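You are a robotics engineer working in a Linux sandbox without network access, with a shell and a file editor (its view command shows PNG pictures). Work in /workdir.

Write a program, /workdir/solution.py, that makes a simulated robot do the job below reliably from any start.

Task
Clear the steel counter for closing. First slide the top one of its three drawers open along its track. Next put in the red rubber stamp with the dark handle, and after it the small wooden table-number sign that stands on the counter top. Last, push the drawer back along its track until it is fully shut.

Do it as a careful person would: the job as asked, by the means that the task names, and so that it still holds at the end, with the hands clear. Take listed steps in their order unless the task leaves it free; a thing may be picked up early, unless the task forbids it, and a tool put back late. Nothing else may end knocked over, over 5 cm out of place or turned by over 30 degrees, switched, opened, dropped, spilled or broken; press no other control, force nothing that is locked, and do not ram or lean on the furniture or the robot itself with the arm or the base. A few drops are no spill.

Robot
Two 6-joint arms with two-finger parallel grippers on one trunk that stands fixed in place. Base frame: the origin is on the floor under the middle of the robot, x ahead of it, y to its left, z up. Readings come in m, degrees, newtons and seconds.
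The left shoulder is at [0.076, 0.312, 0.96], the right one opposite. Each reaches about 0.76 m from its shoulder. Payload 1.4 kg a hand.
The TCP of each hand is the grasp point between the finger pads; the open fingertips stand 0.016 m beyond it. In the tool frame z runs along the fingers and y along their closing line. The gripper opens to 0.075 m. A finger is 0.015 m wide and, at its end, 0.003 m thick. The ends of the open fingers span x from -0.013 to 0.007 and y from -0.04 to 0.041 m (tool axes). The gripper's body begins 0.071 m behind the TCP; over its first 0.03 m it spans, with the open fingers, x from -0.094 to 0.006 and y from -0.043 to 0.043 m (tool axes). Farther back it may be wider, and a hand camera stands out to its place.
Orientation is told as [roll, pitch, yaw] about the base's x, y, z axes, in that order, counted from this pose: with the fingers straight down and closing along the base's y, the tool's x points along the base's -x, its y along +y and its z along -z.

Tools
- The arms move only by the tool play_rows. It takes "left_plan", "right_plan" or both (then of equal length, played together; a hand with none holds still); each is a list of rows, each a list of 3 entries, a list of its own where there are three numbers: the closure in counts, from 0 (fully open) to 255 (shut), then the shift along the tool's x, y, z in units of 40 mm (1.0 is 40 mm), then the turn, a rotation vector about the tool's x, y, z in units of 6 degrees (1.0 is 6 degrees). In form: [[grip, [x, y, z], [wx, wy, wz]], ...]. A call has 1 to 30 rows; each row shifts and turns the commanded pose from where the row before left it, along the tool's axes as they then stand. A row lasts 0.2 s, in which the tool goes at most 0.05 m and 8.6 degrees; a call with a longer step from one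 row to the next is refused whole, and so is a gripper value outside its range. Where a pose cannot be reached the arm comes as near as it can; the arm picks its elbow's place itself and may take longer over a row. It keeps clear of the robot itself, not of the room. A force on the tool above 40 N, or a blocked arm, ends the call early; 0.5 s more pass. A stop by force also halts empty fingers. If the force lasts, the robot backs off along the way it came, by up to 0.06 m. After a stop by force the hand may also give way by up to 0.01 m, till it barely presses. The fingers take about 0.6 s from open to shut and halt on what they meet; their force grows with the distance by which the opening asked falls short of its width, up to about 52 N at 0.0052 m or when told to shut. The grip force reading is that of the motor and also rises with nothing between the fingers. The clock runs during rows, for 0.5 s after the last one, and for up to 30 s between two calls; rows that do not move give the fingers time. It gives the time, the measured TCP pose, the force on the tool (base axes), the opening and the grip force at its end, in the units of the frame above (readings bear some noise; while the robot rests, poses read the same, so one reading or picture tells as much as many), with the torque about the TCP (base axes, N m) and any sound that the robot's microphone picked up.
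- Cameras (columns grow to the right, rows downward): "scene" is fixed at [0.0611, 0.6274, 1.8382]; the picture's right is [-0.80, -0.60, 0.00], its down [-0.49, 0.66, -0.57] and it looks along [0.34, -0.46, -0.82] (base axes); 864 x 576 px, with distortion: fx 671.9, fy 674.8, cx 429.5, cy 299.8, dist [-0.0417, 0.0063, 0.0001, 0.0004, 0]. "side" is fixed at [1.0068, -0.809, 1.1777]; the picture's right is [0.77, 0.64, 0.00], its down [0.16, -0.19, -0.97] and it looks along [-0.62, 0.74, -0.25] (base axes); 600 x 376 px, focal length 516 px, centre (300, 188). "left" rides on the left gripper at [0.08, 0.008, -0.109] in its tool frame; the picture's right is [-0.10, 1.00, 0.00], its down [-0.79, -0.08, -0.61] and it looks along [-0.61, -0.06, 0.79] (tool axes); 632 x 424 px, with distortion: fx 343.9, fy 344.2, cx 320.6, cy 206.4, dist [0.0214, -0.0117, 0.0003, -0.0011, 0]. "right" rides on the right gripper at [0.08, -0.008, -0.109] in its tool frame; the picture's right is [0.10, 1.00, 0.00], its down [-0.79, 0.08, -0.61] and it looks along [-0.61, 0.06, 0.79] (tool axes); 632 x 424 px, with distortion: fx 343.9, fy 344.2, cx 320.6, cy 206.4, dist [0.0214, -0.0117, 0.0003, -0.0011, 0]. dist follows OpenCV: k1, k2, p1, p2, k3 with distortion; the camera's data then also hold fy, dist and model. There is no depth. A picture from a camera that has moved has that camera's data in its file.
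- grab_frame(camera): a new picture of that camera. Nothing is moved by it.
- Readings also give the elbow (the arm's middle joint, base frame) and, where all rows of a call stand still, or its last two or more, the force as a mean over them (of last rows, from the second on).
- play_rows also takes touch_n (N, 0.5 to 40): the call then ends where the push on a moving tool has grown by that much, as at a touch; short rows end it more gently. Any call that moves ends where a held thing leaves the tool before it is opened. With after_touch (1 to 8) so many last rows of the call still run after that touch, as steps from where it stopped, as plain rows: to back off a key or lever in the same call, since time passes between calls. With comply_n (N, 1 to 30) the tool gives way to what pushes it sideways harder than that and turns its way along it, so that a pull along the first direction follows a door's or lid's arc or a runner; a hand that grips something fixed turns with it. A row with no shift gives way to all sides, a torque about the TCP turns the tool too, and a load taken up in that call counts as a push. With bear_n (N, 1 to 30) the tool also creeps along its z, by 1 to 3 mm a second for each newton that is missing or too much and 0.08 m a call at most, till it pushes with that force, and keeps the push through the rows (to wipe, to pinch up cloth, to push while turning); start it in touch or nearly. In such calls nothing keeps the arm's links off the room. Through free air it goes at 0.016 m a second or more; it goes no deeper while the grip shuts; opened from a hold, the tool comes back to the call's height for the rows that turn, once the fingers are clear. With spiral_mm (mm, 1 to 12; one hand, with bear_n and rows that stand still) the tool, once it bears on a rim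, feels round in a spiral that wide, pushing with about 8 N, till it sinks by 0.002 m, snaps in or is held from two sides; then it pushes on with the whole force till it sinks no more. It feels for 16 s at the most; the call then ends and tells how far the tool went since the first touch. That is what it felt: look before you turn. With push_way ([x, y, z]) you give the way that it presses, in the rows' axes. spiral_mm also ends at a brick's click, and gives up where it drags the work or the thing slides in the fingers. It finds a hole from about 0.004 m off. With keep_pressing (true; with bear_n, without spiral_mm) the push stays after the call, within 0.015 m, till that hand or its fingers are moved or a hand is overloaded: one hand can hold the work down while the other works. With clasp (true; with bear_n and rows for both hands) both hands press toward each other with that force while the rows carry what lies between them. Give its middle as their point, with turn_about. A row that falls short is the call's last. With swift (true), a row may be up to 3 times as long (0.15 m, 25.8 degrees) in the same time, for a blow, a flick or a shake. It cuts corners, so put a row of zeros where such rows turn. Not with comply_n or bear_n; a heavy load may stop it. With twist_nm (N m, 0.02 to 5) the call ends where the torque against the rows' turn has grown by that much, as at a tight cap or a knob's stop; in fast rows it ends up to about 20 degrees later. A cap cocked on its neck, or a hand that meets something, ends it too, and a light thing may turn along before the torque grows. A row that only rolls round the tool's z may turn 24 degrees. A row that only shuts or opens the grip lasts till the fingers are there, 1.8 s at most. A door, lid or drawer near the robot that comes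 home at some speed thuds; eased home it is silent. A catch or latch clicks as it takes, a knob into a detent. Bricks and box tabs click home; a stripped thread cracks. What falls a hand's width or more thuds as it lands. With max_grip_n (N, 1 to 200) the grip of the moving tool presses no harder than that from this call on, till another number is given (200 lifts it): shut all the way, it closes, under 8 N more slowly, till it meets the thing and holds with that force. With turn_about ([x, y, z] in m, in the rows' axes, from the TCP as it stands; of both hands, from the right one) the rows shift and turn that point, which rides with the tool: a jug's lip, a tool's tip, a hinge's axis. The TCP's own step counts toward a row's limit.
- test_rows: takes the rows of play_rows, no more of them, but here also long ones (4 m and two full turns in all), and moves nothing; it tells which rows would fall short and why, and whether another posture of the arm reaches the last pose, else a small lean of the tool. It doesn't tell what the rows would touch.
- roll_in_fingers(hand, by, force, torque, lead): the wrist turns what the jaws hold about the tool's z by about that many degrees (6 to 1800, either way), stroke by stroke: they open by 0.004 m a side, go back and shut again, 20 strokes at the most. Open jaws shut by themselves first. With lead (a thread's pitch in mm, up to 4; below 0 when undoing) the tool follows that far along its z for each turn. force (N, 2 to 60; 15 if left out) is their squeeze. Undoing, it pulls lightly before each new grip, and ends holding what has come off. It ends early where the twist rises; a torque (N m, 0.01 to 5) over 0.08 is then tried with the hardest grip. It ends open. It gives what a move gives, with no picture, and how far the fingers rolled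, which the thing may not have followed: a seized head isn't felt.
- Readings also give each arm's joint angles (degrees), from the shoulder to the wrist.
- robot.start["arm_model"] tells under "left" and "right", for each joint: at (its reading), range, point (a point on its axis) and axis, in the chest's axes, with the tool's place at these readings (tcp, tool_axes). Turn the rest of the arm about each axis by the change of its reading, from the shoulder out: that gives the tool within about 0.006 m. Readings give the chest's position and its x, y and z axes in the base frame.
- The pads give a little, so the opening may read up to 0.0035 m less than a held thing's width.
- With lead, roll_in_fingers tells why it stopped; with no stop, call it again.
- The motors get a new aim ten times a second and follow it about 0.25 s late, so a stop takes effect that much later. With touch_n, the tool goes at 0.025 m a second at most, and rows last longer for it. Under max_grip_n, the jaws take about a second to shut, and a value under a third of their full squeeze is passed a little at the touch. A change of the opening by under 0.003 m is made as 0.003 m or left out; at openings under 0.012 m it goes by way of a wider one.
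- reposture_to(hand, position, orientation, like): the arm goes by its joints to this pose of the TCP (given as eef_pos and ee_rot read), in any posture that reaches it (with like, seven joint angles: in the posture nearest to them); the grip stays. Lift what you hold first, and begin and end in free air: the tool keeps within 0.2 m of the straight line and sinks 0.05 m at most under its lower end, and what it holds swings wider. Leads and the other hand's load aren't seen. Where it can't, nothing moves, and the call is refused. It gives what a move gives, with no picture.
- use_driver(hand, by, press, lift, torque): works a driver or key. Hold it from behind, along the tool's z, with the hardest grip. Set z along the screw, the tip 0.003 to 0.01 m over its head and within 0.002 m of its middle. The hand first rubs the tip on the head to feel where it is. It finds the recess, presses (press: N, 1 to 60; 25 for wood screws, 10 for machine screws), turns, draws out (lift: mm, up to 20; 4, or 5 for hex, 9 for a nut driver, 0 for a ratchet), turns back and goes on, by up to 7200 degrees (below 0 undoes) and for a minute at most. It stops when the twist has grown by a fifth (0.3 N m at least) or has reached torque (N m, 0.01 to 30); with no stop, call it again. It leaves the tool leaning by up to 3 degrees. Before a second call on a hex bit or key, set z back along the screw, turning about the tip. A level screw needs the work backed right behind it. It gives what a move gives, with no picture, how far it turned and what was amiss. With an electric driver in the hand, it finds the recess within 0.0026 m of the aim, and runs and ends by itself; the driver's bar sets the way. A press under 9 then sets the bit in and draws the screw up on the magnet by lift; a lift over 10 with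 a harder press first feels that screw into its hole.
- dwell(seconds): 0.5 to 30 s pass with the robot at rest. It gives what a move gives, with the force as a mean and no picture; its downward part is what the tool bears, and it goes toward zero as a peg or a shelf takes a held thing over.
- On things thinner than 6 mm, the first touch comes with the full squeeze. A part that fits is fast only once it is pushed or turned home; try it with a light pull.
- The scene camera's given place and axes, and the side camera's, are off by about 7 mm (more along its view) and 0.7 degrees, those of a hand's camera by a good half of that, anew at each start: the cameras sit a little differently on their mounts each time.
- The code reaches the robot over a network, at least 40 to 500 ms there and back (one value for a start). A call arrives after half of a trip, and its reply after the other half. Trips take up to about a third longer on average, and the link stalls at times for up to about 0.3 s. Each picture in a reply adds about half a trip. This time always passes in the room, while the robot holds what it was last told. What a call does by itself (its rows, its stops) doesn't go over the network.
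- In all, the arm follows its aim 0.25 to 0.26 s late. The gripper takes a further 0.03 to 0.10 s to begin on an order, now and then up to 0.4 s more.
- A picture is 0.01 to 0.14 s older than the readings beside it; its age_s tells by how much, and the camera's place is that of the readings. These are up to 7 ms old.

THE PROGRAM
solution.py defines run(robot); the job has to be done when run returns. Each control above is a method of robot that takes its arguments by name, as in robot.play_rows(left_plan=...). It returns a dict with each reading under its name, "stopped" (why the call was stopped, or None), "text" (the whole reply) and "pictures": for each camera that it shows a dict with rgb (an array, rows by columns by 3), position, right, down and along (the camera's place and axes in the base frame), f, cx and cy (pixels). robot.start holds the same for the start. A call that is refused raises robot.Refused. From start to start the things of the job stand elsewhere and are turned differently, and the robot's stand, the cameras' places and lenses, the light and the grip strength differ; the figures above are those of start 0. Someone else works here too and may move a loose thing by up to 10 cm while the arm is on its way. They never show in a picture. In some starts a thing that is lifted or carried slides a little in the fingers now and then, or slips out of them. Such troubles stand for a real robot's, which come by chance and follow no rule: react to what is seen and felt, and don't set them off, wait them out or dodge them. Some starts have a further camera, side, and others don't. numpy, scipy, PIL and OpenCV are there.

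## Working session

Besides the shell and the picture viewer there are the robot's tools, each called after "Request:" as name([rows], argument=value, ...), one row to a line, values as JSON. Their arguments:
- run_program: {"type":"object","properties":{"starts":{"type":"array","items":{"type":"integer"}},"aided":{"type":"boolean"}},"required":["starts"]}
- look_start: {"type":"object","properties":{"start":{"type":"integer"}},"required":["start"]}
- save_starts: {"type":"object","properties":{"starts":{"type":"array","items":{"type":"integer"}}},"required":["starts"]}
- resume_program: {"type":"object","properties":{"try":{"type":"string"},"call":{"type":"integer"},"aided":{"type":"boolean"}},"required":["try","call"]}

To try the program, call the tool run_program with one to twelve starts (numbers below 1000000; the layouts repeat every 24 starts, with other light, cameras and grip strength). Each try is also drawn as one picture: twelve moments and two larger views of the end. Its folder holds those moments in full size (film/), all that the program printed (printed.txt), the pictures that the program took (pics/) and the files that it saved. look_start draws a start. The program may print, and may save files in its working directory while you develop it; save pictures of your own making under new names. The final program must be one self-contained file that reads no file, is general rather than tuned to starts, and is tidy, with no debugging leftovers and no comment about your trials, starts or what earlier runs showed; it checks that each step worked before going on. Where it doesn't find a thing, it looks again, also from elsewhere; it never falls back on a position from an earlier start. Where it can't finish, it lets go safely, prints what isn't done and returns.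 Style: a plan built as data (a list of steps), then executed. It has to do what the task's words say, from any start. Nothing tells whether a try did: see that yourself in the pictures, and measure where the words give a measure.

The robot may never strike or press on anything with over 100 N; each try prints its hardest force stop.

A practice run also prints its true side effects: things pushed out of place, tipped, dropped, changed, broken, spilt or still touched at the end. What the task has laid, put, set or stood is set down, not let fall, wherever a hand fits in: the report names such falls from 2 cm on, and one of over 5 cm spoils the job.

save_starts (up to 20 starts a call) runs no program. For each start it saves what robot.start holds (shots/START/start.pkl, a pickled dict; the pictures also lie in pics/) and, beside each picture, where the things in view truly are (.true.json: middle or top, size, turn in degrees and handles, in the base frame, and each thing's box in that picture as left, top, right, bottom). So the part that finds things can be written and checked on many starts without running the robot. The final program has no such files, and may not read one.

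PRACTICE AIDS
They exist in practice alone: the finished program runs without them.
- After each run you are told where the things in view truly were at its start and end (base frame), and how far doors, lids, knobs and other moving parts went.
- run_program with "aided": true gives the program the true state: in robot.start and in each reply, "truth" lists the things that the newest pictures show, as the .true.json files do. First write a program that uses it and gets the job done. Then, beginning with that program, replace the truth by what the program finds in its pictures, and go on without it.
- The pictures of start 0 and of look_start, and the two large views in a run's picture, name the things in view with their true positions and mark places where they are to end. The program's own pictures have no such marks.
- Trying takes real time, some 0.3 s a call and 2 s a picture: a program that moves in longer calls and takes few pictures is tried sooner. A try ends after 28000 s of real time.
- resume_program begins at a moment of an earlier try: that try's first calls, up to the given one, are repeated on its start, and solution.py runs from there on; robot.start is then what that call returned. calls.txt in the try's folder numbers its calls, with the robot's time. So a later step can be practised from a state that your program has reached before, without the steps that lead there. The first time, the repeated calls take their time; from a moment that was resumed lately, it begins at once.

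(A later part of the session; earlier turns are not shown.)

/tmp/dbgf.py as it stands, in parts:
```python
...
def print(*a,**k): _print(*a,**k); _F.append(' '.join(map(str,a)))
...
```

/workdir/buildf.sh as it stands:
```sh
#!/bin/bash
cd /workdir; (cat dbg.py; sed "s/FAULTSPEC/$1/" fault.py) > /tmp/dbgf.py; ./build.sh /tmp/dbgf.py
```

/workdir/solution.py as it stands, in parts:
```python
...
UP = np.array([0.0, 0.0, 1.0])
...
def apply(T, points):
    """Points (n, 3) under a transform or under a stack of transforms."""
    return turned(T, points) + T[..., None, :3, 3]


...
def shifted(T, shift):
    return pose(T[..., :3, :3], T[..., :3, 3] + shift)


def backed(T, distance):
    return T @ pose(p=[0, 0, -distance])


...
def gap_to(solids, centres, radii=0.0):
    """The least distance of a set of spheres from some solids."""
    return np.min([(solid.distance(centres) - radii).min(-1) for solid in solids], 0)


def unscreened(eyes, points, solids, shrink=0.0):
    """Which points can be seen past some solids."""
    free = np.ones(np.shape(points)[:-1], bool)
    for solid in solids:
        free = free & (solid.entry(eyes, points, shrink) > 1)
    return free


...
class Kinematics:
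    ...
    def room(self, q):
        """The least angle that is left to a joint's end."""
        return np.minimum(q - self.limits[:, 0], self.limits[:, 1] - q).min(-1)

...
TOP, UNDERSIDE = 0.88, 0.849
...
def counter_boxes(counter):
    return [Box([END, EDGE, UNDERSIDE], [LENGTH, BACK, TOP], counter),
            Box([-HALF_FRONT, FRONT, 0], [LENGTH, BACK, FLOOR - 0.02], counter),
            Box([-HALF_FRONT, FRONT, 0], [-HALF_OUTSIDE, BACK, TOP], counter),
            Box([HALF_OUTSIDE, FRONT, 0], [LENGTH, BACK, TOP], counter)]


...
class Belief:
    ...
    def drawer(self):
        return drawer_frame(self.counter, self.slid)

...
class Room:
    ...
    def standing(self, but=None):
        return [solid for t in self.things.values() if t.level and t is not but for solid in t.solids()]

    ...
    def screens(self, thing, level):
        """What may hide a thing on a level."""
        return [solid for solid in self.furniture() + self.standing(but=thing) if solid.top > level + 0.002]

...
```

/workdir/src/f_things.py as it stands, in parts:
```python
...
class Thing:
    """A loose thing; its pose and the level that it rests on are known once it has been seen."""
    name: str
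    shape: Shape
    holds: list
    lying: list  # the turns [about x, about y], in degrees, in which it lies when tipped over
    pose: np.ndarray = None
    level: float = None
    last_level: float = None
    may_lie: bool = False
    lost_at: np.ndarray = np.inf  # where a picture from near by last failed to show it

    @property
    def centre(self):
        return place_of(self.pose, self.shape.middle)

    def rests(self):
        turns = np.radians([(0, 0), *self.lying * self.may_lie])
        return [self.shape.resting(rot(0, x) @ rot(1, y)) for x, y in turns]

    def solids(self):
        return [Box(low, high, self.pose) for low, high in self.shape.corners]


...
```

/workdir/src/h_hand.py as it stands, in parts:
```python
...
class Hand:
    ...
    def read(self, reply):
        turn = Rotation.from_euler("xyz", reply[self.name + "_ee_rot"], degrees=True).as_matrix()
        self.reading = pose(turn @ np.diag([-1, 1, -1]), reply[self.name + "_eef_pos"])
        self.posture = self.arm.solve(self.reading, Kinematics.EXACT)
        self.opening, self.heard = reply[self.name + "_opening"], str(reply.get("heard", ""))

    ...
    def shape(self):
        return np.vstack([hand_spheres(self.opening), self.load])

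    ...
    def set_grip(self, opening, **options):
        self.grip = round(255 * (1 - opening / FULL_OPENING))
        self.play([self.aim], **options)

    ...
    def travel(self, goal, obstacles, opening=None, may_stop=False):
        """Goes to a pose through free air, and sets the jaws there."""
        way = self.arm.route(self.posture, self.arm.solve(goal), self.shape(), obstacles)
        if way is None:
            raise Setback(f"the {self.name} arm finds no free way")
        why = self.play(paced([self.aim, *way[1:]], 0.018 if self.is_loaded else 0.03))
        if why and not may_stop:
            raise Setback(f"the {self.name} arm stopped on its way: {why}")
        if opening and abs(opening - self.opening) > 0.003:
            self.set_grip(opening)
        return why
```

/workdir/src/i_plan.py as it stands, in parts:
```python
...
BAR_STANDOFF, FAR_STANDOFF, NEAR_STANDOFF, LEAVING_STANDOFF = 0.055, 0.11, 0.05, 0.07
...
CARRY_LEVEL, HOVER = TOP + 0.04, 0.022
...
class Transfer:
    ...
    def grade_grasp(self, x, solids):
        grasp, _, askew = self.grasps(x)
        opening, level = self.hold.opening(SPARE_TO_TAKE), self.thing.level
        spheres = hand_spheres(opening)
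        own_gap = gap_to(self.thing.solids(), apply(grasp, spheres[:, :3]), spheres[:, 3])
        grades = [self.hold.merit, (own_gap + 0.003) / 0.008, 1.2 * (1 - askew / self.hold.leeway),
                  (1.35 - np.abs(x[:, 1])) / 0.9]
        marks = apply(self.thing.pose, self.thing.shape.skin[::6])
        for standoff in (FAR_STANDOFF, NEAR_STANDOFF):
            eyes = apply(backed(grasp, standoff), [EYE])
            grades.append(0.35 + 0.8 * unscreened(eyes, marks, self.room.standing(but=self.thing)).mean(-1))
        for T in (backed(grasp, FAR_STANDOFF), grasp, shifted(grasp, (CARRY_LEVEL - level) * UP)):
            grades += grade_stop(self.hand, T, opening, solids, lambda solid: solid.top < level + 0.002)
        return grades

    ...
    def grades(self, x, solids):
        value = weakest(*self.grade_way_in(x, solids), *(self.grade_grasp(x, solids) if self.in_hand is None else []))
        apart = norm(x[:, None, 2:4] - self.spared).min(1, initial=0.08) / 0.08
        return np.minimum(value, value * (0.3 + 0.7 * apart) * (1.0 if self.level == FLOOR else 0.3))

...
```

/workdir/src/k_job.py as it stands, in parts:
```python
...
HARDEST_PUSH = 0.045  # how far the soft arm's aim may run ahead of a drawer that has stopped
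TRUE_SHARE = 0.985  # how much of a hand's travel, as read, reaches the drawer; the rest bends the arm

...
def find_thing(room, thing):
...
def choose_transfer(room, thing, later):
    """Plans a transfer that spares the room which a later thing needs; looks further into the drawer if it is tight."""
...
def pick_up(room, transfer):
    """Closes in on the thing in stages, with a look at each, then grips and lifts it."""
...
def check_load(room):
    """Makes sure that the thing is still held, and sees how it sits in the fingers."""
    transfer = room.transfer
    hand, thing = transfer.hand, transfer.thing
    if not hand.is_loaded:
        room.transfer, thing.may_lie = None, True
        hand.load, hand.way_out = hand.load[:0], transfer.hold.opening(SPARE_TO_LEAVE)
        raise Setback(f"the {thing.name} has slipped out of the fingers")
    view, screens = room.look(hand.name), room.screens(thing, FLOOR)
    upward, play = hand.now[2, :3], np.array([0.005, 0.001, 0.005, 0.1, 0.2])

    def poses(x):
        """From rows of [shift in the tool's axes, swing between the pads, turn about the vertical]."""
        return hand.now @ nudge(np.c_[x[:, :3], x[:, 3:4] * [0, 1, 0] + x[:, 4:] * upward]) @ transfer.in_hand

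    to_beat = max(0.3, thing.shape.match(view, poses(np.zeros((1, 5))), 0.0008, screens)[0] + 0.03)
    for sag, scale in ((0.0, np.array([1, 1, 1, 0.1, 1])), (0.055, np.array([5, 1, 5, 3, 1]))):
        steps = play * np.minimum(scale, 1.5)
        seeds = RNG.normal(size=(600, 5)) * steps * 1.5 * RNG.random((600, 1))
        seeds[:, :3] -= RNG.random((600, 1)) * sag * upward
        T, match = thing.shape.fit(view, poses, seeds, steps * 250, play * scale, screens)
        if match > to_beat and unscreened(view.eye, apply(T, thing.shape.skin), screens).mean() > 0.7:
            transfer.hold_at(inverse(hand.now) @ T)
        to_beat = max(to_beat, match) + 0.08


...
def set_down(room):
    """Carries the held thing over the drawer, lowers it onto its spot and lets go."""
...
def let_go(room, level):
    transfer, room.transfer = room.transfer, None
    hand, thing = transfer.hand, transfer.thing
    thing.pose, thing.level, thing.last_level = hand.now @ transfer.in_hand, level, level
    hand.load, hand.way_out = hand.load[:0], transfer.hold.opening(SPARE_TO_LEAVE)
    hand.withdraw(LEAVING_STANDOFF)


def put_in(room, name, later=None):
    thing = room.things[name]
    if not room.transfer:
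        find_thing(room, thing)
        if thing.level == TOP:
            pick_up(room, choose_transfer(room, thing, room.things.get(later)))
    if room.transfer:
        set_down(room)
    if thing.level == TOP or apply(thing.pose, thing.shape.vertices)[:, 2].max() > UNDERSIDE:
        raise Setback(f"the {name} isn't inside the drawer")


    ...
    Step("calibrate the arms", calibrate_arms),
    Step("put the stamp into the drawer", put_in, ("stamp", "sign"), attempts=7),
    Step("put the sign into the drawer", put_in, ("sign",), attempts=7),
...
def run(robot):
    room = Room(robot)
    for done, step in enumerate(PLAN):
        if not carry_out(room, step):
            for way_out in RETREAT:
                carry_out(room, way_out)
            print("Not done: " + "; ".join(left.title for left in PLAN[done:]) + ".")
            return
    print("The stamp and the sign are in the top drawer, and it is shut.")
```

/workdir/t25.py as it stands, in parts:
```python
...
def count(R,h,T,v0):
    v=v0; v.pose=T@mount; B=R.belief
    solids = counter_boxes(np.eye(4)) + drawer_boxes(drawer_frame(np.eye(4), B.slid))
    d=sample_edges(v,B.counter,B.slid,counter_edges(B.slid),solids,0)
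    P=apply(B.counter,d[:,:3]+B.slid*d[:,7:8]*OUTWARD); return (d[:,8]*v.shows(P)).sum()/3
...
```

```bash
cd /workdir; cat src/a_geom.py | sed -n 1,170p; ls old; cat summ.py | head -30
```

```text
# ---------------------------------------------------------------- geometry

UP = np.array([0.0, 0.0, 1.0])
RNG = np.random.default_rng(0)


def norm(v):
    return np.linalg.norm(v, axis=-1)


def dot(a, b):
    return (a * b).sum(-1)


def unit(v):
    v = np.asarray(v, float)
    return v / np.maximum(norm(v), 1e-12)[..., None]


def rotm(rotvec):
    return Rotation.from_rotvec(np.array(rotvec, float)).as_matrix()


def rotv(matrix):
    return Rotation.from_matrix(matrix).as_rotvec()


def rot(axis, angle):
    """Rotations about the x (0), y (1) or z (2) axis."""
    R = np.zeros(np.shape(angle) + (3, 3))
    i, j = (axis + 1) % 3, (axis + 2) % 3
    R[..., axis, axis] = 1
    R[..., i, i] = R[..., j, j] = np.cos(angle)
    R[..., j, i] = np.sin(angle)
    R[..., i, j] = -R[..., j, i]
    return R


def pose(R=np.eye(3), p=np.zeros(3)):
    """4x4 transforms from rotations and positions; either may be a stack."""
    R, p = np.asarray(R, float), np.asarray(p, float)
    T = np.zeros(np.broadcast_shapes(R.shape[:-2], p.shape[:-1]) + (4, 4))
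    T[..., :3, :3], T[..., :3, 3], T[..., 3, 3] = R, p, 1.0
    return T


def level_pose(x, z=0.0):
    """Level poses at a height from rows of [x, y, yaw]."""
    return pose(rot(2, x[..., 2]), x[..., :3] * [1, 1, 0] + np.multiply.outer(z, UP))


def inverse(T):
    Rt = np.swapaxes(T[..., :3, :3], -1, -2)
    return pose(Rt, -(Rt @ T[..., :3, 3:])[..., 0])


def turned(T, directions):
    return np.asarray(directions) @ np.swapaxes(T[..., :3, :3], -1, -2)


def apply(T, points):
    """Points (n, 3) under a transform or under a stack of transforms."""
    return turned(T, points) + T[..., None, :3, 3]


def place_of(T, point):
    return T[..., :3, :3] @ np.asarray(point, float) + T[..., :3, 3]


def shifted(T, shift):
    return pose(T[..., :3, :3], T[..., :3, 3] + shift)


def backed(T, distance):
    return T @ pose(p=[0, 0, -distance])


def nudge(delta, pivot=np.zeros(3)):
    """The rigid motion [shift, rotation vector] about a pivot."""
    R = rotm(delta[..., 3:6])
    return pose(R, pivot - R @ pivot + delta[..., :3])


def tool_axes(along, closing):
    """Tool axes with the fingers along one direction, closing along another."""
    z = unit(along)
    x = unit(np.cross(closing, z))
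    return np.stack([x, np.cross(z, x), np.broadcast_to(z, x.shape)], -1)


def grid(*axes):
    return np.stack(np.meshgrid(*axes, indexing="ij"), -1).reshape(-1, len(axes))


def line_points(a, b, spacing):
    a, b = np.asarray(a, float), np.asarray(b, float)
    n = max(1, round(norm(b - a) / spacing))
    return a + (b - a) * ((np.arange(n) + 0.5) / n)[:, None]


class Box:
    """A solid between two corners in some frame."""

    def __init__(self, low, high, frame=np.eye(4)):
        low, high = np.array(low, float), np.array(high, float)
        self.into, self.half = inverse(frame @ pose(p=(low + high) / 2)), (high - low) / 2
        self.top = apply(frame, grid(*zip(low, high)))[:, 2].max()

    def distance(self, points):
        x, y, z = np.moveaxis(np.abs(apply(self.into, points)) - self.half, -1, 0)
        outside = np.sqrt(np.maximum(x, 0) ** 2 + np.maximum(y, 0) ** 2 + np.maximum(z, 0) ** 2)
        return outside + np.minimum(np.maximum(np.maximum(x, y), z), 0)

    def entry(self, eyes, points, shrink=0.0):
        """Where rays from eyes (0) through points (1) enter it; infinity where they miss it."""
        start = apply(self.into, np.atleast_2d(eyes))
        ray = apply(self.into, points) - start + 1e-9
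        a, b = (shrink - self.half - start) / ray, (self.half - shrink - start) / ray
        enter, leave = np.minimum(a, b).max(-1), np.maximum(a, b).min(-1)
        return np.where((enter < leave) & (enter > 0), enter, np.inf)


def gap_to(solids, centres, radii=0.0):
    """The least distance of a set of spheres from some solids."""
    return np.min([(solid.distance(centres) - radii).min(-1) for solid in solids], 0)


def unscreened(eyes, points, solids, shrink=0.0):
    """Which points can be seen past some solids."""
    free = np.ones(np.shape(points)[:-1], bool)
    for solid in solids:
        free = free & (solid.entry(eyes, points, shrink) > 1)
    return free


def bearing_of(direction):
    return np.arctan2(direction[..., 1], direction[..., 0])


def in_parts(function, rows):
    return np.concatenate([function(rows[k:k + 1500]) for k in range(0, len(rows), 1500)])


def climb(score, seeds, step, rounds=10, keep=16, brood=12, shrink=0.85):
    """Maximises a score by mutating and crossing the best candidates."""
    pool = np.atleast_2d(seeds)
    value = in_parts(score, pool)
    for k in range(rounds + 1):
        order = np.argsort(-value)[:keep]
        pool, value = pool[order], value[order]
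        if k == rounds:
            return pool, value
        a, b, c = pool[RNG.integers(len(pool), size=(3, keep * brood))]
        noise = RNG.normal(size=a.shape) * RNG.random((len(a), 1))
        young = a + (b - c) * RNG.random((len(a), 1)) + noise * step * shrink ** k
        pool, value = np.vstack([pool, young]), np.r_[value, score(young)]


def distinct(rows, values, apart, count):
    """The best rows that differ from each other by a given amount in some column."""
    rows, chosen = rows[np.argsort(-values)], []
    while len(rows) and len(chosen) < count:
        chosen.append(rows[0])
        rows = rows[(np.abs(rows - rows[0]) > apart).any(1)]
    return chosen


lib.py
src1
src2
src3
src4
src5
src6
import pickle, json, glob, numpy as np
for i in range(40):
    s=pickle.load(open(f'shots/{i}/start.pkl','rb'))
    th={}
    for f in glob.glob(f'shots/{i}/pics/*.true.json'):
        for t in json.load(open(f))['things']:
            th.setdefault(t['name'],t)
    d=th.get('top counter drawer'); a=th.get('paid stamp'); b=th.get('table number')
    print(i,list(s['pictures']), 'H',d['handles'],d['centre'],d['axis'],d['shut_open'])
    print('    stamp',a['centre'],a['size'],a['yaw'],a['foot_top_z'],' sign',b['centre'],b['size'],b['yaw'], [n for n in th if n not in('top counter drawer','paid stamp','table number')])
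    print('    L',s['left_eef_pos'],s['left_ee_rot'],'R',s['right_eef_pos'],s['right_ee_rot'],'chest',s['chest position'],'cam',s['pictures']['scene']['position'],s['pictures']['scene']['along'],s['pictures']['scene']['f'])
```

```bash
cd /workdir; cp -r src old/src7; cp solution.py old/solution_018.py; python3 - <<'E'
import re
def sub(f,a,b):
    s=open(f).read(); assert s.count(a)==1,(f,a,s.count(a)); open(f,'w').write(s.replace(a,b))
sub('src/f_things.py','''    may_lie: bool = False
''','''    may_lie: bool = False
    has_fallen: bool = False  # it has slipped out of the fingers and not been set down since
    retakes: int = 0  # tries to take it up again from inside the drawer
''')
sub('src/f_things.py','''    def rests(self):
''','''    @property
    def is_inside(self):
        return self.level != TOP and apply(self.pose, self.shape.vertices)[:, 2].max() < UNDERSIDE

    def rests(self):
''')
sub('src/h_hand.py','''        """Goes to a pose through free air, and sets the jaws there."""
''','''        """Goes to a pose through free air; the jaws narrow before it sets out, or widen once it is there."""
        if opening and opening < self.opening - 0.003:
            self.set_grip(opening)
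''')
sub('src/h_hand.py','''        if opening and abs(opening - self.opening) > 0.003:
''','''        if opening and opening > self.opening + 0.003:
''')
sub('src/i_plan.py','''            grades.append(0.35 + 0.8 * unscreened(eyes, marks, self.room.standing(but=self.thing)).mean(-1))
        for T in (backed(grasp, FAR_STANDOFF), grasp, shifted(grasp, (CARRY_LEVEL - level) * UP)):
''','''            grades.append(0.35 + 0.8 * unscreened(eyes, marks, self.room.screens(self.thing, level)).mean(-1))
        lifts = np.linspace(0, (CARRY_LEVEL - level) * UP, 2 + int((CARRY_LEVEL - level) / 0.06))
        under_top = apply(self.thing.pose, self.thing.shape.skin) * [1, 1, 0] + UNDERSIDE * UP
        grades.append(1.0 if level == TOP else gap_to(counter_boxes(self.room.belief.counter), under_top) / 0.01)
        for T in [backed(grasp, FAR_STANDOFF)] + [shifted(grasp, lift) for lift in lifts]:
''')
sub('src/k_job.py','''        room.transfer, thing.may_lie = None, True
''','''        room.transfer, thing.may_lie, thing.has_fallen = None, True, True
''')
sub('src/k_job.py','''    thing.pose, thing.level, thing.last_level = hand.now @ transfer.in_hand, level, level
''','''    thing.pose, thing.level, thing.last_level, thing.has_fallen = hand.now @ transfer.in_hand, level, level, False
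''')
sub('src/k_job.py','''    thing = room.things[name]
    if not room.transfer:
        find_thing(room, thing)
        if thing.level == TOP:
            pick_up(room, choose_transfer(room, thing, room.things.get(later)))
    if room.transfer:
        set_down(room)
    if thing.level == TOP or apply(thing.pose, thing.shape.vertices)[:, 2].max() > UNDERSIDE:
''','''    """Takes a thing from the counter, or from where it has fallen, and sets it down in the drawer."""
    thing = room.things[name]
    if not room.transfer:
        find_thing(room, thing)
        if not thing.is_inside or (thing.has_fallen and thing.retakes < MOST_RETAKES):
            thing.retakes += thing.is_inside
            pick_up(room, choose_transfer(room, thing, room.things.get(later)))
    if room.transfer:
        set_down(room)
    if not thing.is_inside:
''')
sub('src/k_job.py','''TRUE_SHARE = 0.985''','''MOST_RETAKES = 3
TRUE_SHARE = 0.985''')
sub('src/k_job.py','''    print("The stamp and the sign are in the top drawer, and it is shut.")
''','''    print("The stamp and the sign are in the top drawer, and it is shut.")
    for thing in room.things.values():
        if thing.has_fallen:
            print(f"Not done: the {thing.name} fell into the drawer and couldn't be taken up to be set down.")
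''')
s=open('src/k_job.py').read().replace('attempts=7','attempts=9'); open('src/k_job.py','w').write(s)
E
./buildf.sh "{('stamp',2):'lost',('sign',2):'lost'}"; grep -n "def grade_grasp" -A20 solution.py
```

```text
2011 solution.py
1291:    def grade_grasp(self, x, solids):
1292-        grasp, _, askew = self.grasps(x)
1293-        opening, level = self.hold.opening(SPARE_TO_TAKE), self.thing.level
1294-        spheres = hand_spheres(opening)
1295-        own_gap = gap_to(self.thing.solids(), apply(grasp, spheres[:, :3]), spheres[:, 3])
1296-        grades = [self.hold.merit, (own_gap + 0.003) / 0.008, 1.2 * (1 - askew / self.hold.leeway),
1297-                  (1.35 - np.abs(x[:, 1])) / 0.9]
1298-        marks = apply(self.thing.pose, self.thing.shape.skin[::6])
1299-        for standoff in (FAR_STANDOFF, NEAR_STANDOFF):
1300-            eyes = apply(backed(grasp, standoff), [EYE])
1301-            grades.append(0.35 + 0.8 * unscreened(eyes, marks, self.room.screens(self.thing, level)).mean(-1))
1302-        lifts = np.linspace(0, (CARRY_LEVEL - level) * UP, 2 + int((CARRY_LEVEL - level) / 0.06))
1303-        under_top = apply(self.thing.pose, self.thing.shape.skin) * [1, 1, 0] + UNDERSIDE * UP
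1304-        grades.append(1.0 if level == TOP else gap_to(counter_boxes(self.room.belief.counter), under_top) / 0.01)
1305-        for T in [backed(grasp, FAR_STANDOFF)] + [shifted(grasp, lift) for lift in lifts]:
1306-            grades += grade_stop(self.hand, T, opening, solids, lambda solid: solid.top < level + 0.002)
1307-        return grades
1308-
1309-    def grade_way_in(self, x, solids):
1310-        def bears(solid):
1311-            return solid.top < self.level + 0.002
```

Request:
run_program(starts=[9,14,3,20], aided=true)

```text
start 9: the program ran to its end; ended at 470 s after 184 calls; force stops 0; side effects: number was dropped, not set down; table number was let fall 20 cm into its place; picture: runs/019_start9/film.png
truly, at the start (base frame, m): top counter drawer middle [0.551, 0.343, 0.744], slid to 0.0 (shut 0.0, open 0.46); paid stamp middle [0.493, 0.16, 0.916], turned 125.0 degrees; table number middle [0.405, 0.138, 0.921], turned -140.0 degrees; dish cloth middle [0.422, 0.697, 0.897], its own corners [[0.524, 0.687, 0.891], [0.406, 0.666, 0.881], [0.311, 0.737, 0.881], [0.523, 0.757, 0.881]], 34% lying open; dish cloth middle [0.6, 0.611, 0.898], its own corners [[0.645, 0.714, 0.881], [0.601, 0.642, 0.881], [0.609, 0.571, 0.881], [0.69, 0.599, 0.881]], 27% lying open; middle counter drawer middle [0.551, 0.337, 0.544], slid to 0.0 (shut 0.0, open 0.46)
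truly, at the end (base frame, m): top counter drawer middle [0.551, 0.343, 0.744], slid to 0.0 (shut 0.0, open 0.46); paid stamp middle [0.444, 0.47, 0.733], turned -65.0 degrees; table number middle [0.462, 0.34, 0.754], turned 143.0 degrees; dish cloth middle [0.422, 0.697, 0.897], its own corners [[0.524, 0.687, 0.891], [0.406, 0.666, 0.881], [0.311, 0.737, 0.881], [0.523, 0.757, 0.881]], 34% lying open
truly, parts that move: top counter drawer slides from 0 (shut) to 460 (open) mm: 0 at the start, 0 to 397 on the way, 0 at the end; middle counter drawer slides from 0 (shut) to 460 (open) mm: 0 at the start, 0 to 0 on the way, 0 at the end
put the stamp into the drawer: the stamp has slipped out of the fingers
put the sign into the drawer: the sign has slipped out of the fingers
The stamp and the sign are in the top drawer, and it is shut.

start 14: the program ran to its end; ended at 595 s after 226 calls; force stops 0; side effects: paid stamp was dropped, not set down; number was dropped, not set down; paid stamp was let fall 11 cm into its place; table number was let fall 20 cm into its place; picture: runs/019_start14/film.png
truly, at the start (base frame, m): top counter drawer middle [0.703, 0.065, 0.744], slid to 0.0 (shut 0.0, open 0.46); paid stamp middle [0.455, 0.052, 0.916], turned 65.0 degrees; table number middle [0.488, 0.146, 0.921], turned 141.0 degrees
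truly, at the end (base frame, m): top counter drawer middle [0.703, 0.065, 0.744], slid to 0.0 (shut 0.0, open 0.46); paid stamp middle [0.662, 0.136, 0.733], turned 92.0 degrees; table number middle [0.607, 0.14, 0.754], turned 99.0 degrees; soy milk slide middle [-0.228, 0.645, 1.134], slid to 0.1 (shut 0.0, open 0.1); snow ice slide middle [-0.299, 0.574, 1.068], slid to 0.0 (shut 0.0, open 0.1); dumplings slide middle [-0.228, 0.645, 1.266], slid to 0.1 (shut 0.0, open 0.1)
truly, parts that move: top counter drawer slides from 0 (shut) to 460 (open) mm: 0 at the start, 0 to 303.4 on the way, 0 at the end; soy milk slide slides from 0 (shut) to 100 (open) mm: 100 at the start, 100 to 100 on the way, 100 at the end; middle counter drawer slides from 0 (shut) to 460 (open) mm: 0 at the start, 0 to 0 on the way, 0 at the end; calculator clear key slides from 0 (shut) to 2 (open) mm: -0 at the start, -0 to -0 on the way, -0 at the end; snow ice slide slides from 0 (shut) to 100 (open) mm: 0 at the start, 0 to 0 on the way, 0 at the end; dumplings slide slides from 0 (shut) to 100 (open) mm: 100 at the start, 100 to 100 on the way, 100 at the end
put the stamp into the drawer: the stamp has slipped out of the fingers
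put the stamp into the drawer: the stamp has slipped out of the fingers
put the stamp into the drawer: no hand can take the stamp to a free place in the drawer
put the stamp into the drawer: no hand can take the stamp to a free place in the drawer
put the sign into the drawer: the sign has moved
put the sign into the drawer: the sign has slipped out of the fingers
The stamp and the sign are in the top drawer, and it is shut.
Not done: the stamp fell into the drawer and couldn't be taken up to be set down.

start 3: the program ran to its end; ended at 381 s after 165 calls; force stops 0; side effects: number was dropped, not set down; table number was let fall 21 cm into its place; picture: runs/019_start3/film.png
truly, at the start (base frame, m): top counter drawer middle [0.551, 0.343, 0.744], slid to 0.0 (shut 0.0, open 0.46); paid stamp middle [0.539, 0.281, 0.916], turned 153.0 degrees; table number middle [0.43, 0.236, 0.921], turned 154.0 degrees; dish cloth middle [0.422, 0.697, 0.897], its own corners [[0.524, 0.687, 0.891], [0.406, 0.666, 0.881], [0.311, 0.737, 0.881], [0.523, 0.757, 0.881]], 34% lying open; dish cloth middle [0.6, 0.611, 0.898], its own corners [[0.645, 0.714, 0.881], [0.601, 0.642, 0.881], [0.609, 0.571, 0.881], [0.69, 0.599, 0.881]], 27% lying open; middle counter drawer middle [0.551, 0.337, 0.544], slid to 0.0 (shut 0.0, open 0.46)
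truly, at the end (base frame, m): top counter drawer middle [0.551, 0.343, 0.744], slid to 0.0 (shut 0.0, open 0.46); paid stamp middle [0.472, 0.326, 0.728], turned 170.0 degrees; table number middle [0.435, 0.417, 0.754], turned 168.0 degrees; dish cloth middle [0.422, 0.697, 0.897], its own corners [[0.524, 0.687, 0.891], [0.406, 0.666, 0.881], [0.311, 0.737, 0.881], [0.523, 0.757, 0.881]], 34% lying open
truly, parts that move: top counter drawer slides from 0 (shut) to 460 (open) mm: 0 at the start, 0 to 396.7 on the way, 0 at the end; middle counter drawer slides from 0 (shut) to 460 (open) mm: 0 at the start, 0 to 0 on the way, 0 at the end; calculator clear key slides from 0 (shut) to 2 (open) mm: -0 at the start, -0 to -0 on the way, -0 at the end; calculator one key slides from 0 (shut) to 2 (open) mm: -0 at the start, -0 to -0 on the way, -0 at the end; calculator zero key slides from 0 (shut) to 2 (open) mm: -0 at the start, -0 to -0 on the way, -0 at the end; calculator four key slides from 0 (shut) to 2 (open) mm: -0 at the start, -0 to -0 on the way, -0 at the end; calculator two key slides from 0 (shut) to 2 (open) mm: -0 at the start, -0 to -0 on the way, -0 at the end; calculator divide key slides from 0 (shut) to 2 (open) mm: -0 at the start, -0 to -0 on the way, -0 at the end
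put the stamp into the drawer: the stamp has slipped out of the fingers
put the sign into the drawer: the sign has slipped out of the fingers
The stamp and the sign are in the top drawer, and it is shut.

start 20: the program ran to its end; ended at 978 s after 381 calls; force stops 0; side effects: number on the floor; paid stamp was dropped, not set down; paid stamp was let fall 18 cm into its place; picture: runs/019_start20/film.png
truly, at the start (base frame, m): top counter drawer middle [0.601, 0.393, 0.744], slid to 0.0 (shut 0.0, open 0.46); paid stamp middle [0.563, 0.333, 0.916], turned 44.0 degrees; table number middle [0.443, 0.33, 0.921], turned 143.0 degrees; dish cloth middle [0.472, 0.747, 0.897], its own corners [[0.574, 0.737, 0.891], [0.456, 0.716, 0.881], [0.361, 0.787, 0.881], [0.573, 0.807, 0.881]], 34% lying open; dish cloth middle [0.65, 0.661, 0.898], its own corners [[0.695, 0.764, 0.881], [0.651, 0.692, 0.881], [0.659, 0.621, 0.881], [0.74, 0.649, 0.881]], 27% lying open
truly, at the end (base frame, m): top counter drawer middle [0.601, -0.005, 0.744], slid to 0.3973 (shut 0.0, open 0.46); paid stamp middle [0.484, -0.037, 0.749], turned 0.0 degrees; inside of the top counter drawer top [0.601, 0.073, 0.713], turned -180.0 degrees; table number middle [0.192, 0.736, 0.016], turned -107.0 degrees; dish cloth middle [0.472, 0.747, 0.897], its own corners [[0.574, 0.737, 0.891], [0.456, 0.716, 0.881], [0.361, 0.787, 0.881], [0.573, 0.807, 0.881]], 34% lying open
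truly, parts that move: top counter drawer slides from 0 (shut) to 460 (open) mm: 0 at the start, 0 to 397.3 on the way, 397.3 at the end; middle counter drawer slides from 0 (shut) to 460 (open) mm: 0 at the start, 0 to 0 on the way, 0 at the end; calculator clear key slides from 0 (shut) to 2 (open) mm: -0 at the start, -0 to -0 on the way, -0 at the end; calculator zero key slides from 0 (shut) to 2 (open) mm: -0 at the start, -0 to -0 on the way, -0 at the end; calculator two key slides from 0 (shut) to 2 (open) mm: -0 at the start, -0 to -0 on the way, -0 at the end; calculator divide key slides from 0 (shut) to 2 (open) mm: -0 at the start, -0 to -0 on the way, -0 at the end; calculator three key slides from 0 (shut) to 2 (open) mm: -0 at the start, -0 to -0 on the way, -0 at the end; calculator equals key slides from 0 (shut) to 2 (open) mm: -0 at the start, -0 to -0 on the way, -0 at the end
put the stamp into the drawer: the stamp has slipped out of the fingers
put the sign into the drawer: the sign has slid in the fingers
put the sign into the drawer: the sign has slipped out of the fingers
put the sign into the drawer: the sign isn't in sight
put the sign into the drawer: the sign isn't in sight
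put the sign into the drawer: the sign isn't in sight
put the sign into the drawer: the sign isn't in sight
put the sign into the drawer: the sign isn't in sight
put the sign into the drawer: the sign isn't in sight
put the sign into the drawer: the sign isn't in sight
Not done: put the sign into the drawer; push the drawer shut; draw the hands clear.
```

```bash
cd /workdir; for s in 9 14; do echo == $s; grep -n -A48 "FAULT" runs/019_start$s/dbg.txt | grep -v " look \|bar grip" | cut -c1-170 | head -100; done
```

```text
== 9
46:[60 146s] FAULT lost
47-[61 148s]   !! None | thud | []
48-[61 148s] grip left 0.075 -> 0.0751
49-put the stamp into the drawer: the stamp has slipped out of the fingers
50-[62 150s] grip left 0.05 -> 0.05
51-[65 159s] grip left 0.075 -> 0.0751
53-[66 159s]    sees sign m 0.62 [0.4271 0.2066 0.9192] upright err [-1.  3. -2.] yaw 1 tilt 0
54-[66 159s]    sees stamp m 0.40 [0.3932 0.0573 0.7324] LYING err [-1.  3. -1.] yaw -1 tilt 104
55-[66 159s] plan sign left level 0.713 h0 g 0.78 tilt -30 spot (-113,290) tuck  0
56-[66 159s] plan stamp right level 0.713 h1 g 0.19 tilt  33 spot (-126,361) tuck  2
58-[67 159s]    sees sign m 0.62 [0.4265 0.2048 0.922 ] upright err [-1.  1.  1.] yaw 1 tilt 0
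59-[67 159s]    sees stamp m 0.38 [0.3929 0.057  0.7322] LYING err [-1.  3. -1.] yaw -0 tilt 104
61-[68 159s]    sees sign m 0.64 [0.4105 0.2123 0.92  ] upright err [-17.   8.  -1.] yaw -2 tilt 0
62-[68 159s]    sees stamp m 0.63 [0.3736 0.0599 0.7295] LYING err [-20.   6.  -4.] yaw 6 tilt 104
64-[70 183s]    sees stamp m 0.37 [0.3946 0.0561 0.7358] LYING err [1. 2. 3.] yaw 1 tilt 104
66-[72 188s]    sees stamp m 0.38 [0.3952 0.0579 0.7336] LYING err [1. 4. 1.] yaw 0 tilt 104
67-[74 199s] plan sign left level 0.713 h0 g 0.79 tilt -31 spot (-111,290) tuck  0
68-[74 199s] plan stamp right level 0.713 h1 g 0.13 tilt  36 spot ( -98,373) tuck 21
70-[76 210s]    sees stamp m 0.34 [0.394  0.0569 0.7316] LYING err [-0.  3. -1.] yaw -1 tilt 104
71-[76 210s] adjust stamp right level 0.713 h1 g 0.16 tilt  36 spot ( -99,373) tuck 21
72-[77 214s] grip right 0.063 -> 0.0626
74-[79 218s]    sees stamp m 0.42 [0.3891 0.0557 0.7308] LYING err [-5.  2. -2.] yaw 3 tilt 104
75-[79 218s] adjust stamp right level 0.713 h1 g 0.06 tilt  36 spot ( -99,372) tuck 19
76-[82 225s] reach miss [ 1.5 -0.6  0.7]
78-[83 225s]    sees stamp m 0.45 [0.3882 0.0576 0.7322] LYING err [-6.  4. -1.] yaw 2 tilt 104
79-[83 225s] adjust stamp right level 0.713 h1 g 0.09 tilt  36 spot (-100,372) tuck 19
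80-[87 233s] reach miss [1.5 0.2 2.5]
81-[88 235s] grip right 0 -> 0.0304
82-[88 235s]    held stamp open 0.0304 point [-4.4  0.   0.1] lean 102.0 err [-0.  8. -2.] yaw -5 tilt 103
84-[90 241s]    held stamp open 0.0304 point [-3.1  1.8 -3.9] lean 102.1 err [-1. -1.  3.] yaw 11 tilt 102
85-[90 241s] adjust stamp right level 0.713 h1 g 0.19 tilt  36 spot (-100,372) tuck 19
87-[92 244s] adjust stamp right level 0.713 h1 g 0.19 tilt  36 spot (-100,372) tuck 19
89-[95 250s] adjust stamp right level 0.713 h1 g 0.19 tilt  36 spot (-100,372) tuck 19
90-[100 259s] let go: lowest 0.7152 lag [ -2.9  -0.1 -10.3] force [-0.1, -0.3, 1.7] err [-1.  4.  1.] yaw 14 tilt 102
91-[101 260s] grip right 0.047 -> 0.0473
93-[105 266s]    sees stamp m 0.45 [0.4438 0.0757 0.7331] LYING err [-0.  3.  0.] yaw 6 tilt 104
94-[107 275s] grip right 0.075 -> 0.0751
--
116:[122 317s] FAULT lost
117-[123 319s]   !! None | thud | []
118-[123 319s] grip left 0.075 -> 0.0751
119-put the sign into the drawer: the sign has slipped out of the fingers
120-[124 321s] grip left 0.0325 -> 0.0324
121-[128 333s] grip left 0.075 -> 0.0749
123-[129 333s]    sees sign m 0.53 [ 0.4527 -0.0198  0.7536] upright err [ -4. -10.  -0.] yaw 1 tilt 0
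124-[129 333s]    sees stamp m 0.39 [0.4438 0.0724 0.7334] LYING err [-0. -1.  0.] yaw 4 tilt 104
125-[129 333s] plan sign right level 0.713 h1 g 0.45 tilt -18 spot ( -91,273) tuck  0
127-[131 353s]    sees sign m 0.49 [ 0.4559 -0.0076  0.7556] upright err [-1.  2.  2.] yaw -1 tilt 0
128-[131 353s]    sees stamp m 0.50 [0.4413 0.0753 0.7329] LYING err [-3.  2. -0.] yaw 7 tilt 104
129-[131 353s] adjust sign right level 0.713 h1 g 0.44 tilt -18 spot ( -91,273) tuck  0
131-[133 363s]    sees sign m 0.54 [ 0.4557 -0.0071  0.7544] upright err [-1.  3.  0.] yaw 1 tilt 0
132-[133 363s]    sees stamp m 0.38 [0.4414 0.0787 0.7326] LYING err [-3.  6. -0.] yaw 5 tilt 104
133-[133 363s] adjust sign right level 0.713 h1 g 0.44 tilt -18 spot ( -92,271) tuck  0
134-[135 370s] reach miss [-0.6 -0.8 -1.4]
136-[136 370s]    sees sign m 0.58 [ 0.4527 -0.0078  0.7577] upright err [-138. -279.  234.] yaw -26 tilt 0
137-[136 370s] adjust sign right level 0.713 h1 g 0.44 tilt -18 spot ( -92,271) tuck  0
138-[137 378s] reach miss [-0.   1.   0.7]
139-[138 379s] grip right 0 -> 0.0601
140-[138 379s]    held sign open 0.0601 point [-1.7 -0.  -0.2] lean 0.0 err [-137. -279.  234.] yaw -19 tilt 0
142-[140 385s]    held sign open 0.0599 point [-6.   1.4 12.5] lean 0.0 err [ 0.  9. -9.] yaw -1 tilt 0
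143-[140 385s] adjust sign right level 0.713 h1 g 0.93 tilt -18 spot ( -96,264) tuck  2
145-[142 387s]    held sign open 0.0599 point [-8.6  1.  14.7] lean 1.2 err [ 3.  7. -7.] yaw -2 tilt 1
146-[142 387s] adjust sign right level 0.713 h1 g 0.98 tilt -18 spot ( -97,261) tuck  3
148-[145 393s]    held sign open 0.0599 point [-7.3  1.5 14.8] lean 2.2 err [  1.   9. -10.] yaw 0 tilt 2
149-[145 393s] adjust sign right level 0.713 h1 g 0.98 tilt -19 spot ( -95,253) tuck  3
150-[155 409s] let go: lowest 0.7027 lag [  1.8  -1.3 -13.7] force [-1.4, 0.5, 6.1] err [-129. -318.  220.] yaw -37 tilt 0
151-[156 410s] grip right 0.075 -> 0.0751
153-[159 414s]    sees sign m 0.62 [ 0.4612 -0.0562  0.7552] upright err [-1.  1.  1.] yaw -0 tilt 0
154-[159 414s]    sees stamp m 0.41 [0.4437 0.0747 0.7355] LYING err [-0.  2.  2.] yaw -1 tilt 104
157-[160 420s] grip right 0.042 -> 0.0419
159-[169 435s] reach miss [-2.5  0.6 -3. ]
160-[170 437s] grip right 0 -> 0.0108
161-[172 445s] slide to 0.0300: slid 0.0448 lag [ 0.1 10.8 -1.3] force [-10.   -7.7   5.5] 0.042
162-[173 448s]   !! None | click | []
163-[173 448s] slide to 0.0000: slid 0.0000 lag [ 0.1 12.9 -0.8] force [ -9.4 -10.    4.5] -0.0
164-[174 450s] slide to -0.0050: slid 0.0000 lag [-0.2 16.9  0.4] force [-14.5 -15.5   7.3] -0.0
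== 14
49:[55 113s] FAULT lost
50-[56 114s]   !! None | thud | []
51-[56 114s] grip right 0.075 -> 0.0748
52-put the stamp into the drawer: the stamp has slipped out of the fingers
53-[57 116s] grip right 0.05 -> 0.0498
54-[60 124s] grip right 0.075 -> 0.0748
56-[61 124s]    sees sign m 0.58 [0.4894 0.1509 0.9213] upright err [1. 5. 0.] yaw -1 tilt 0
57-[61 124s]    sees stamp m 0.52 [ 0.3719 -0.157   0.7264] LYING err [-2.  8. -4.] yaw -0 tilt 84
58-[61 124s] plan sign left level 0.713 h0 g 0.85 tilt -24 spot (-119,229) tuck  0
59-[61 124s] plan stamp right level 0.713 h2 g -0.00 tilt  -8 spot ( -26,191) tuck  0
61-[62 124s]    sees sign m 0.58 [0.489  0.1496 0.9223] upright err [1. 4. 1.] yaw -1 tilt 0
62-[62 124s]    sees stamp m 0.52 [ 0.3724 -0.1591  0.7287] LYING err [-2.  6. -1.] yaw -0 tilt 84
64-[63 124s]    sees sign m 0.61 [0.4813 0.1573 0.9209] upright err [-7. 11. -0.] yaw -2 tilt 0
66-[65 143s]    sees stamp m 0.40 [ 0.374  -0.1611  0.7285] LYING err [ 0.  4. -2.] yaw 1 tilt 84
68-[68 153s] plan sign left level 0.713 h0 g 0.85 tilt -23 spot (-119,234) tuck  0
69-[68 153s] plan stamp right level 0.723 h2 g 0.02 tilt  -8 spot (-116,161) tuck  0
71-[70 166s]    sees sign m 0.45 [0.4855 0.1698 0.9177] upright err [-2. 24. -3.] yaw 23 tilt 0
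72-[70 166s]    sees stamp m 0.41 [ 0.3703 -0.1596  0.7285] LYING err [-4.  5. -2.] yaw 1 tilt 84
75-[74 178s]    sees stamp m 0.39 [ 0.3723 -0.1623  0.73  ] LYING err [-2.  3. -0.] yaw 2 tilt 84
77-[77 188s] plan sign left level 0.713 h0 g 0.85 tilt -23 spot (-118,235) tuck  0
78-[77 188s] plan stamp right level 0.713 h2 g 0.01 tilt  -7 spot ( -71,221) tuck 27
80-[79 198s]    sees stamp m 0.45 [ 0.3723 -0.1598  0.728 ] LYING err [-2.  5. -2.] yaw 1 tilt 84
81-[79 198s] adjust stamp right level 0.713 h2 g -0.01 tilt  -7 spot ( -72,222) tuck 27
83-[81 203s]    sees stamp m 0.48 [ 0.3729 -0.1579  0.7276] LYING err [-1.  7. -2.] yaw 0 tilt 84
84-[81 203s] adjust stamp right level 0.713 h2 g -0.03 tilt  -7 spot ( -71,222) tuck 27
85-[85 212s] reach miss [3.7 2.  3.3]
87-[86 212s]    sees stamp m 0.47 [ 0.373  -0.1609  0.7288] LYING err [-1.  4. -1.] yaw 0 tilt 84
88-[86 212s] adjust stamp right level 0.713 h2 g 0.01 tilt  -7 spot ( -72,222) tuck 27
89-[90 219s] reach miss [-0.8  0.4  1. ]
90-[91 221s] grip right 0 -> 0.0477
91-[91 221s]    held stamp open 0.0477 point [-2.3 -0.   5.9] lean 88.0 err [-0.  5. -1.] yaw 2 tilt 84
92-[92 225s]   !! stopped in row 17 (right hand): the held thing left the tool; the commanded pose is now the measured one | None | []
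93-put the stamp into the drawer: the stamp has slipped out of the fingers
94-[93 226s] grip right 0.067 -> 0.067
95-[97 235s] grip right 0.075 -> 0.075
97-[98 235s]    sees sign m 0.58 [0.4879 0.1552 0.9201] upright err [-0.  9. -1.] yaw 1 tilt 0
--
188:[165 460s] FAULT lost
189-[166 462s]   !! None | thud | []
190-[166 462s] grip left 0.075 -> 0.0748
191-put the sign into the drawer: the sign has slipped out of the fingers
192-[167 464s] grip left 0.0325 -> 0.0349
193-[171 474s] grip left 0.075 -> 0.075
195-[172 474s]    sees sign m 0.61 [ 0.3556 -0.0628  0.7554] upright err [-1.  4.  1.] yaw -2 tilt 0
196-[172 474s]    sees stamp m 0.54 [ 0.4469 -0.0739  0.7332] LYING err [-0.  4.  0.] yaw -4 tilt 104
197-[172 474s] plan sign right level 0.713 h0 g 0.57 tilt  21 spot (-127,237) tuck  7
199-[174 490s]    sees sign m 0.56 [ 0.358  -0.0644  0.7541] upright err [1. 3. 0.] yaw -0 tilt 0
200-[174 490s]    sees stamp m 0.42 [ 0.4456 -0.0773  0.7335] LYING err [-1.  1.  1.] yaw -2 tilt 104
201-[174 490s] adjust sign right level 0.713 h0 g 0.51 tilt  21 spot (-127,237) tuck  7
202-[175 498s] grip right 0.0485 -> 0.05
204-[177 500s]    sees sign m 0.54 [ 0.3551 -0.0651  0.7533] upright err [-2.  2. -1.] yaw -2 tilt 0
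205-[177 500s]    sees stamp m 0.36 [ 0.4419 -0.0777  0.7386] LYING err [-5.  0.  6.] yaw 5 tilt 104
206-[177 500s] adjust sign right level 0.713 h0 g 0.51 tilt  19 spot (-126,241) tuck  8
207-[181 510s] reach miss [0.8 0.1 2.6]
209-[182 510s]    sees sign m 0.57 [ 0.3556 -0.0645  0.7559] upright err [-1.  3.  2.] yaw -0 tilt 0
210-[182 510s] adjust sign right level 0.713 h0 g 0.50 tilt  19 spot (-125,241) tuck  8
211-[186 519s] reach miss [ 0.9 -0.2  1.6]
212-[187 521s] grip right 0 -> 0.0134
213-[187 521s]    held sign open 0.0134 point [-3.6 -0.  -1.1] lean 0.0 err [-1.  4.  1.] yaw 0 tilt 0
215-[189 526s]    held sign open 0.0134 point [-5.7  0.8 -1.6] lean 1.0 err [ 1. -0.  2.] yaw -0 tilt 1
216-[189 526s] adjust sign right level 0.713 h0 g 0.54 tilt  18 spot (-128,244) tuck  9
218-[191 529s] adjust sign right level 0.713 h0 g 0.54 tilt  18 spot (-128,244) tuck  9
220-[194 534s]    held sign open 0.0134 point [-5.   0.2 -0.8] lean 1.6 err [-1.  3.  0.] yaw 0 tilt 2
221-[194 534s] adjust sign right level 0.713 h0 g 0.54 tilt  18 spot (-128,244) tuck  9
222-[201 543s] let go: lowest 0.7122 lag [-2.2  1.2 -7.9] force [-2.1, -1.3, 5.1] err [-2.  4. -1.] yaw 0 tilt 0
223-[202 545s] grip right 0.0325 -> 0.0323
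225-[205 548s]    sees sign m 0.54 [ 0.3904 -0.0718  0.7546] upright err [-2.  3.  1.] yaw -1 tilt 0
226-[205 548s]    sees stamp m 0.39 [ 0.4468 -0.075   0.7309] LYING err [-0.  3. -2.] yaw -0 tilt 104
229-[207 560s] grip right 0.042 -> 0.0424
231-[213 567s] reach miss [ 1.3 -1.9  1.1]
232-[214 568s] grip right 0 -> 0.0101
233-[215 573s] slide to 0.0300: slid 0.0424 lag [1.6 9.3 0.7] force [-3.3 -8.   4.5] 0.0423
234-[216 576s]   !! None | click | []
235-[216 576s] slide to 0.0000: slid 0.0000 lag [ 0.4  8.7 -0.5] force [-5.  -8.1  3.6] -0.0
236-[217 577s] slide to -0.0050: slid 0.0000 lag [ 0.3 13.3  0.2] force [ -4.1 -12.1   4.4] -0.0
```

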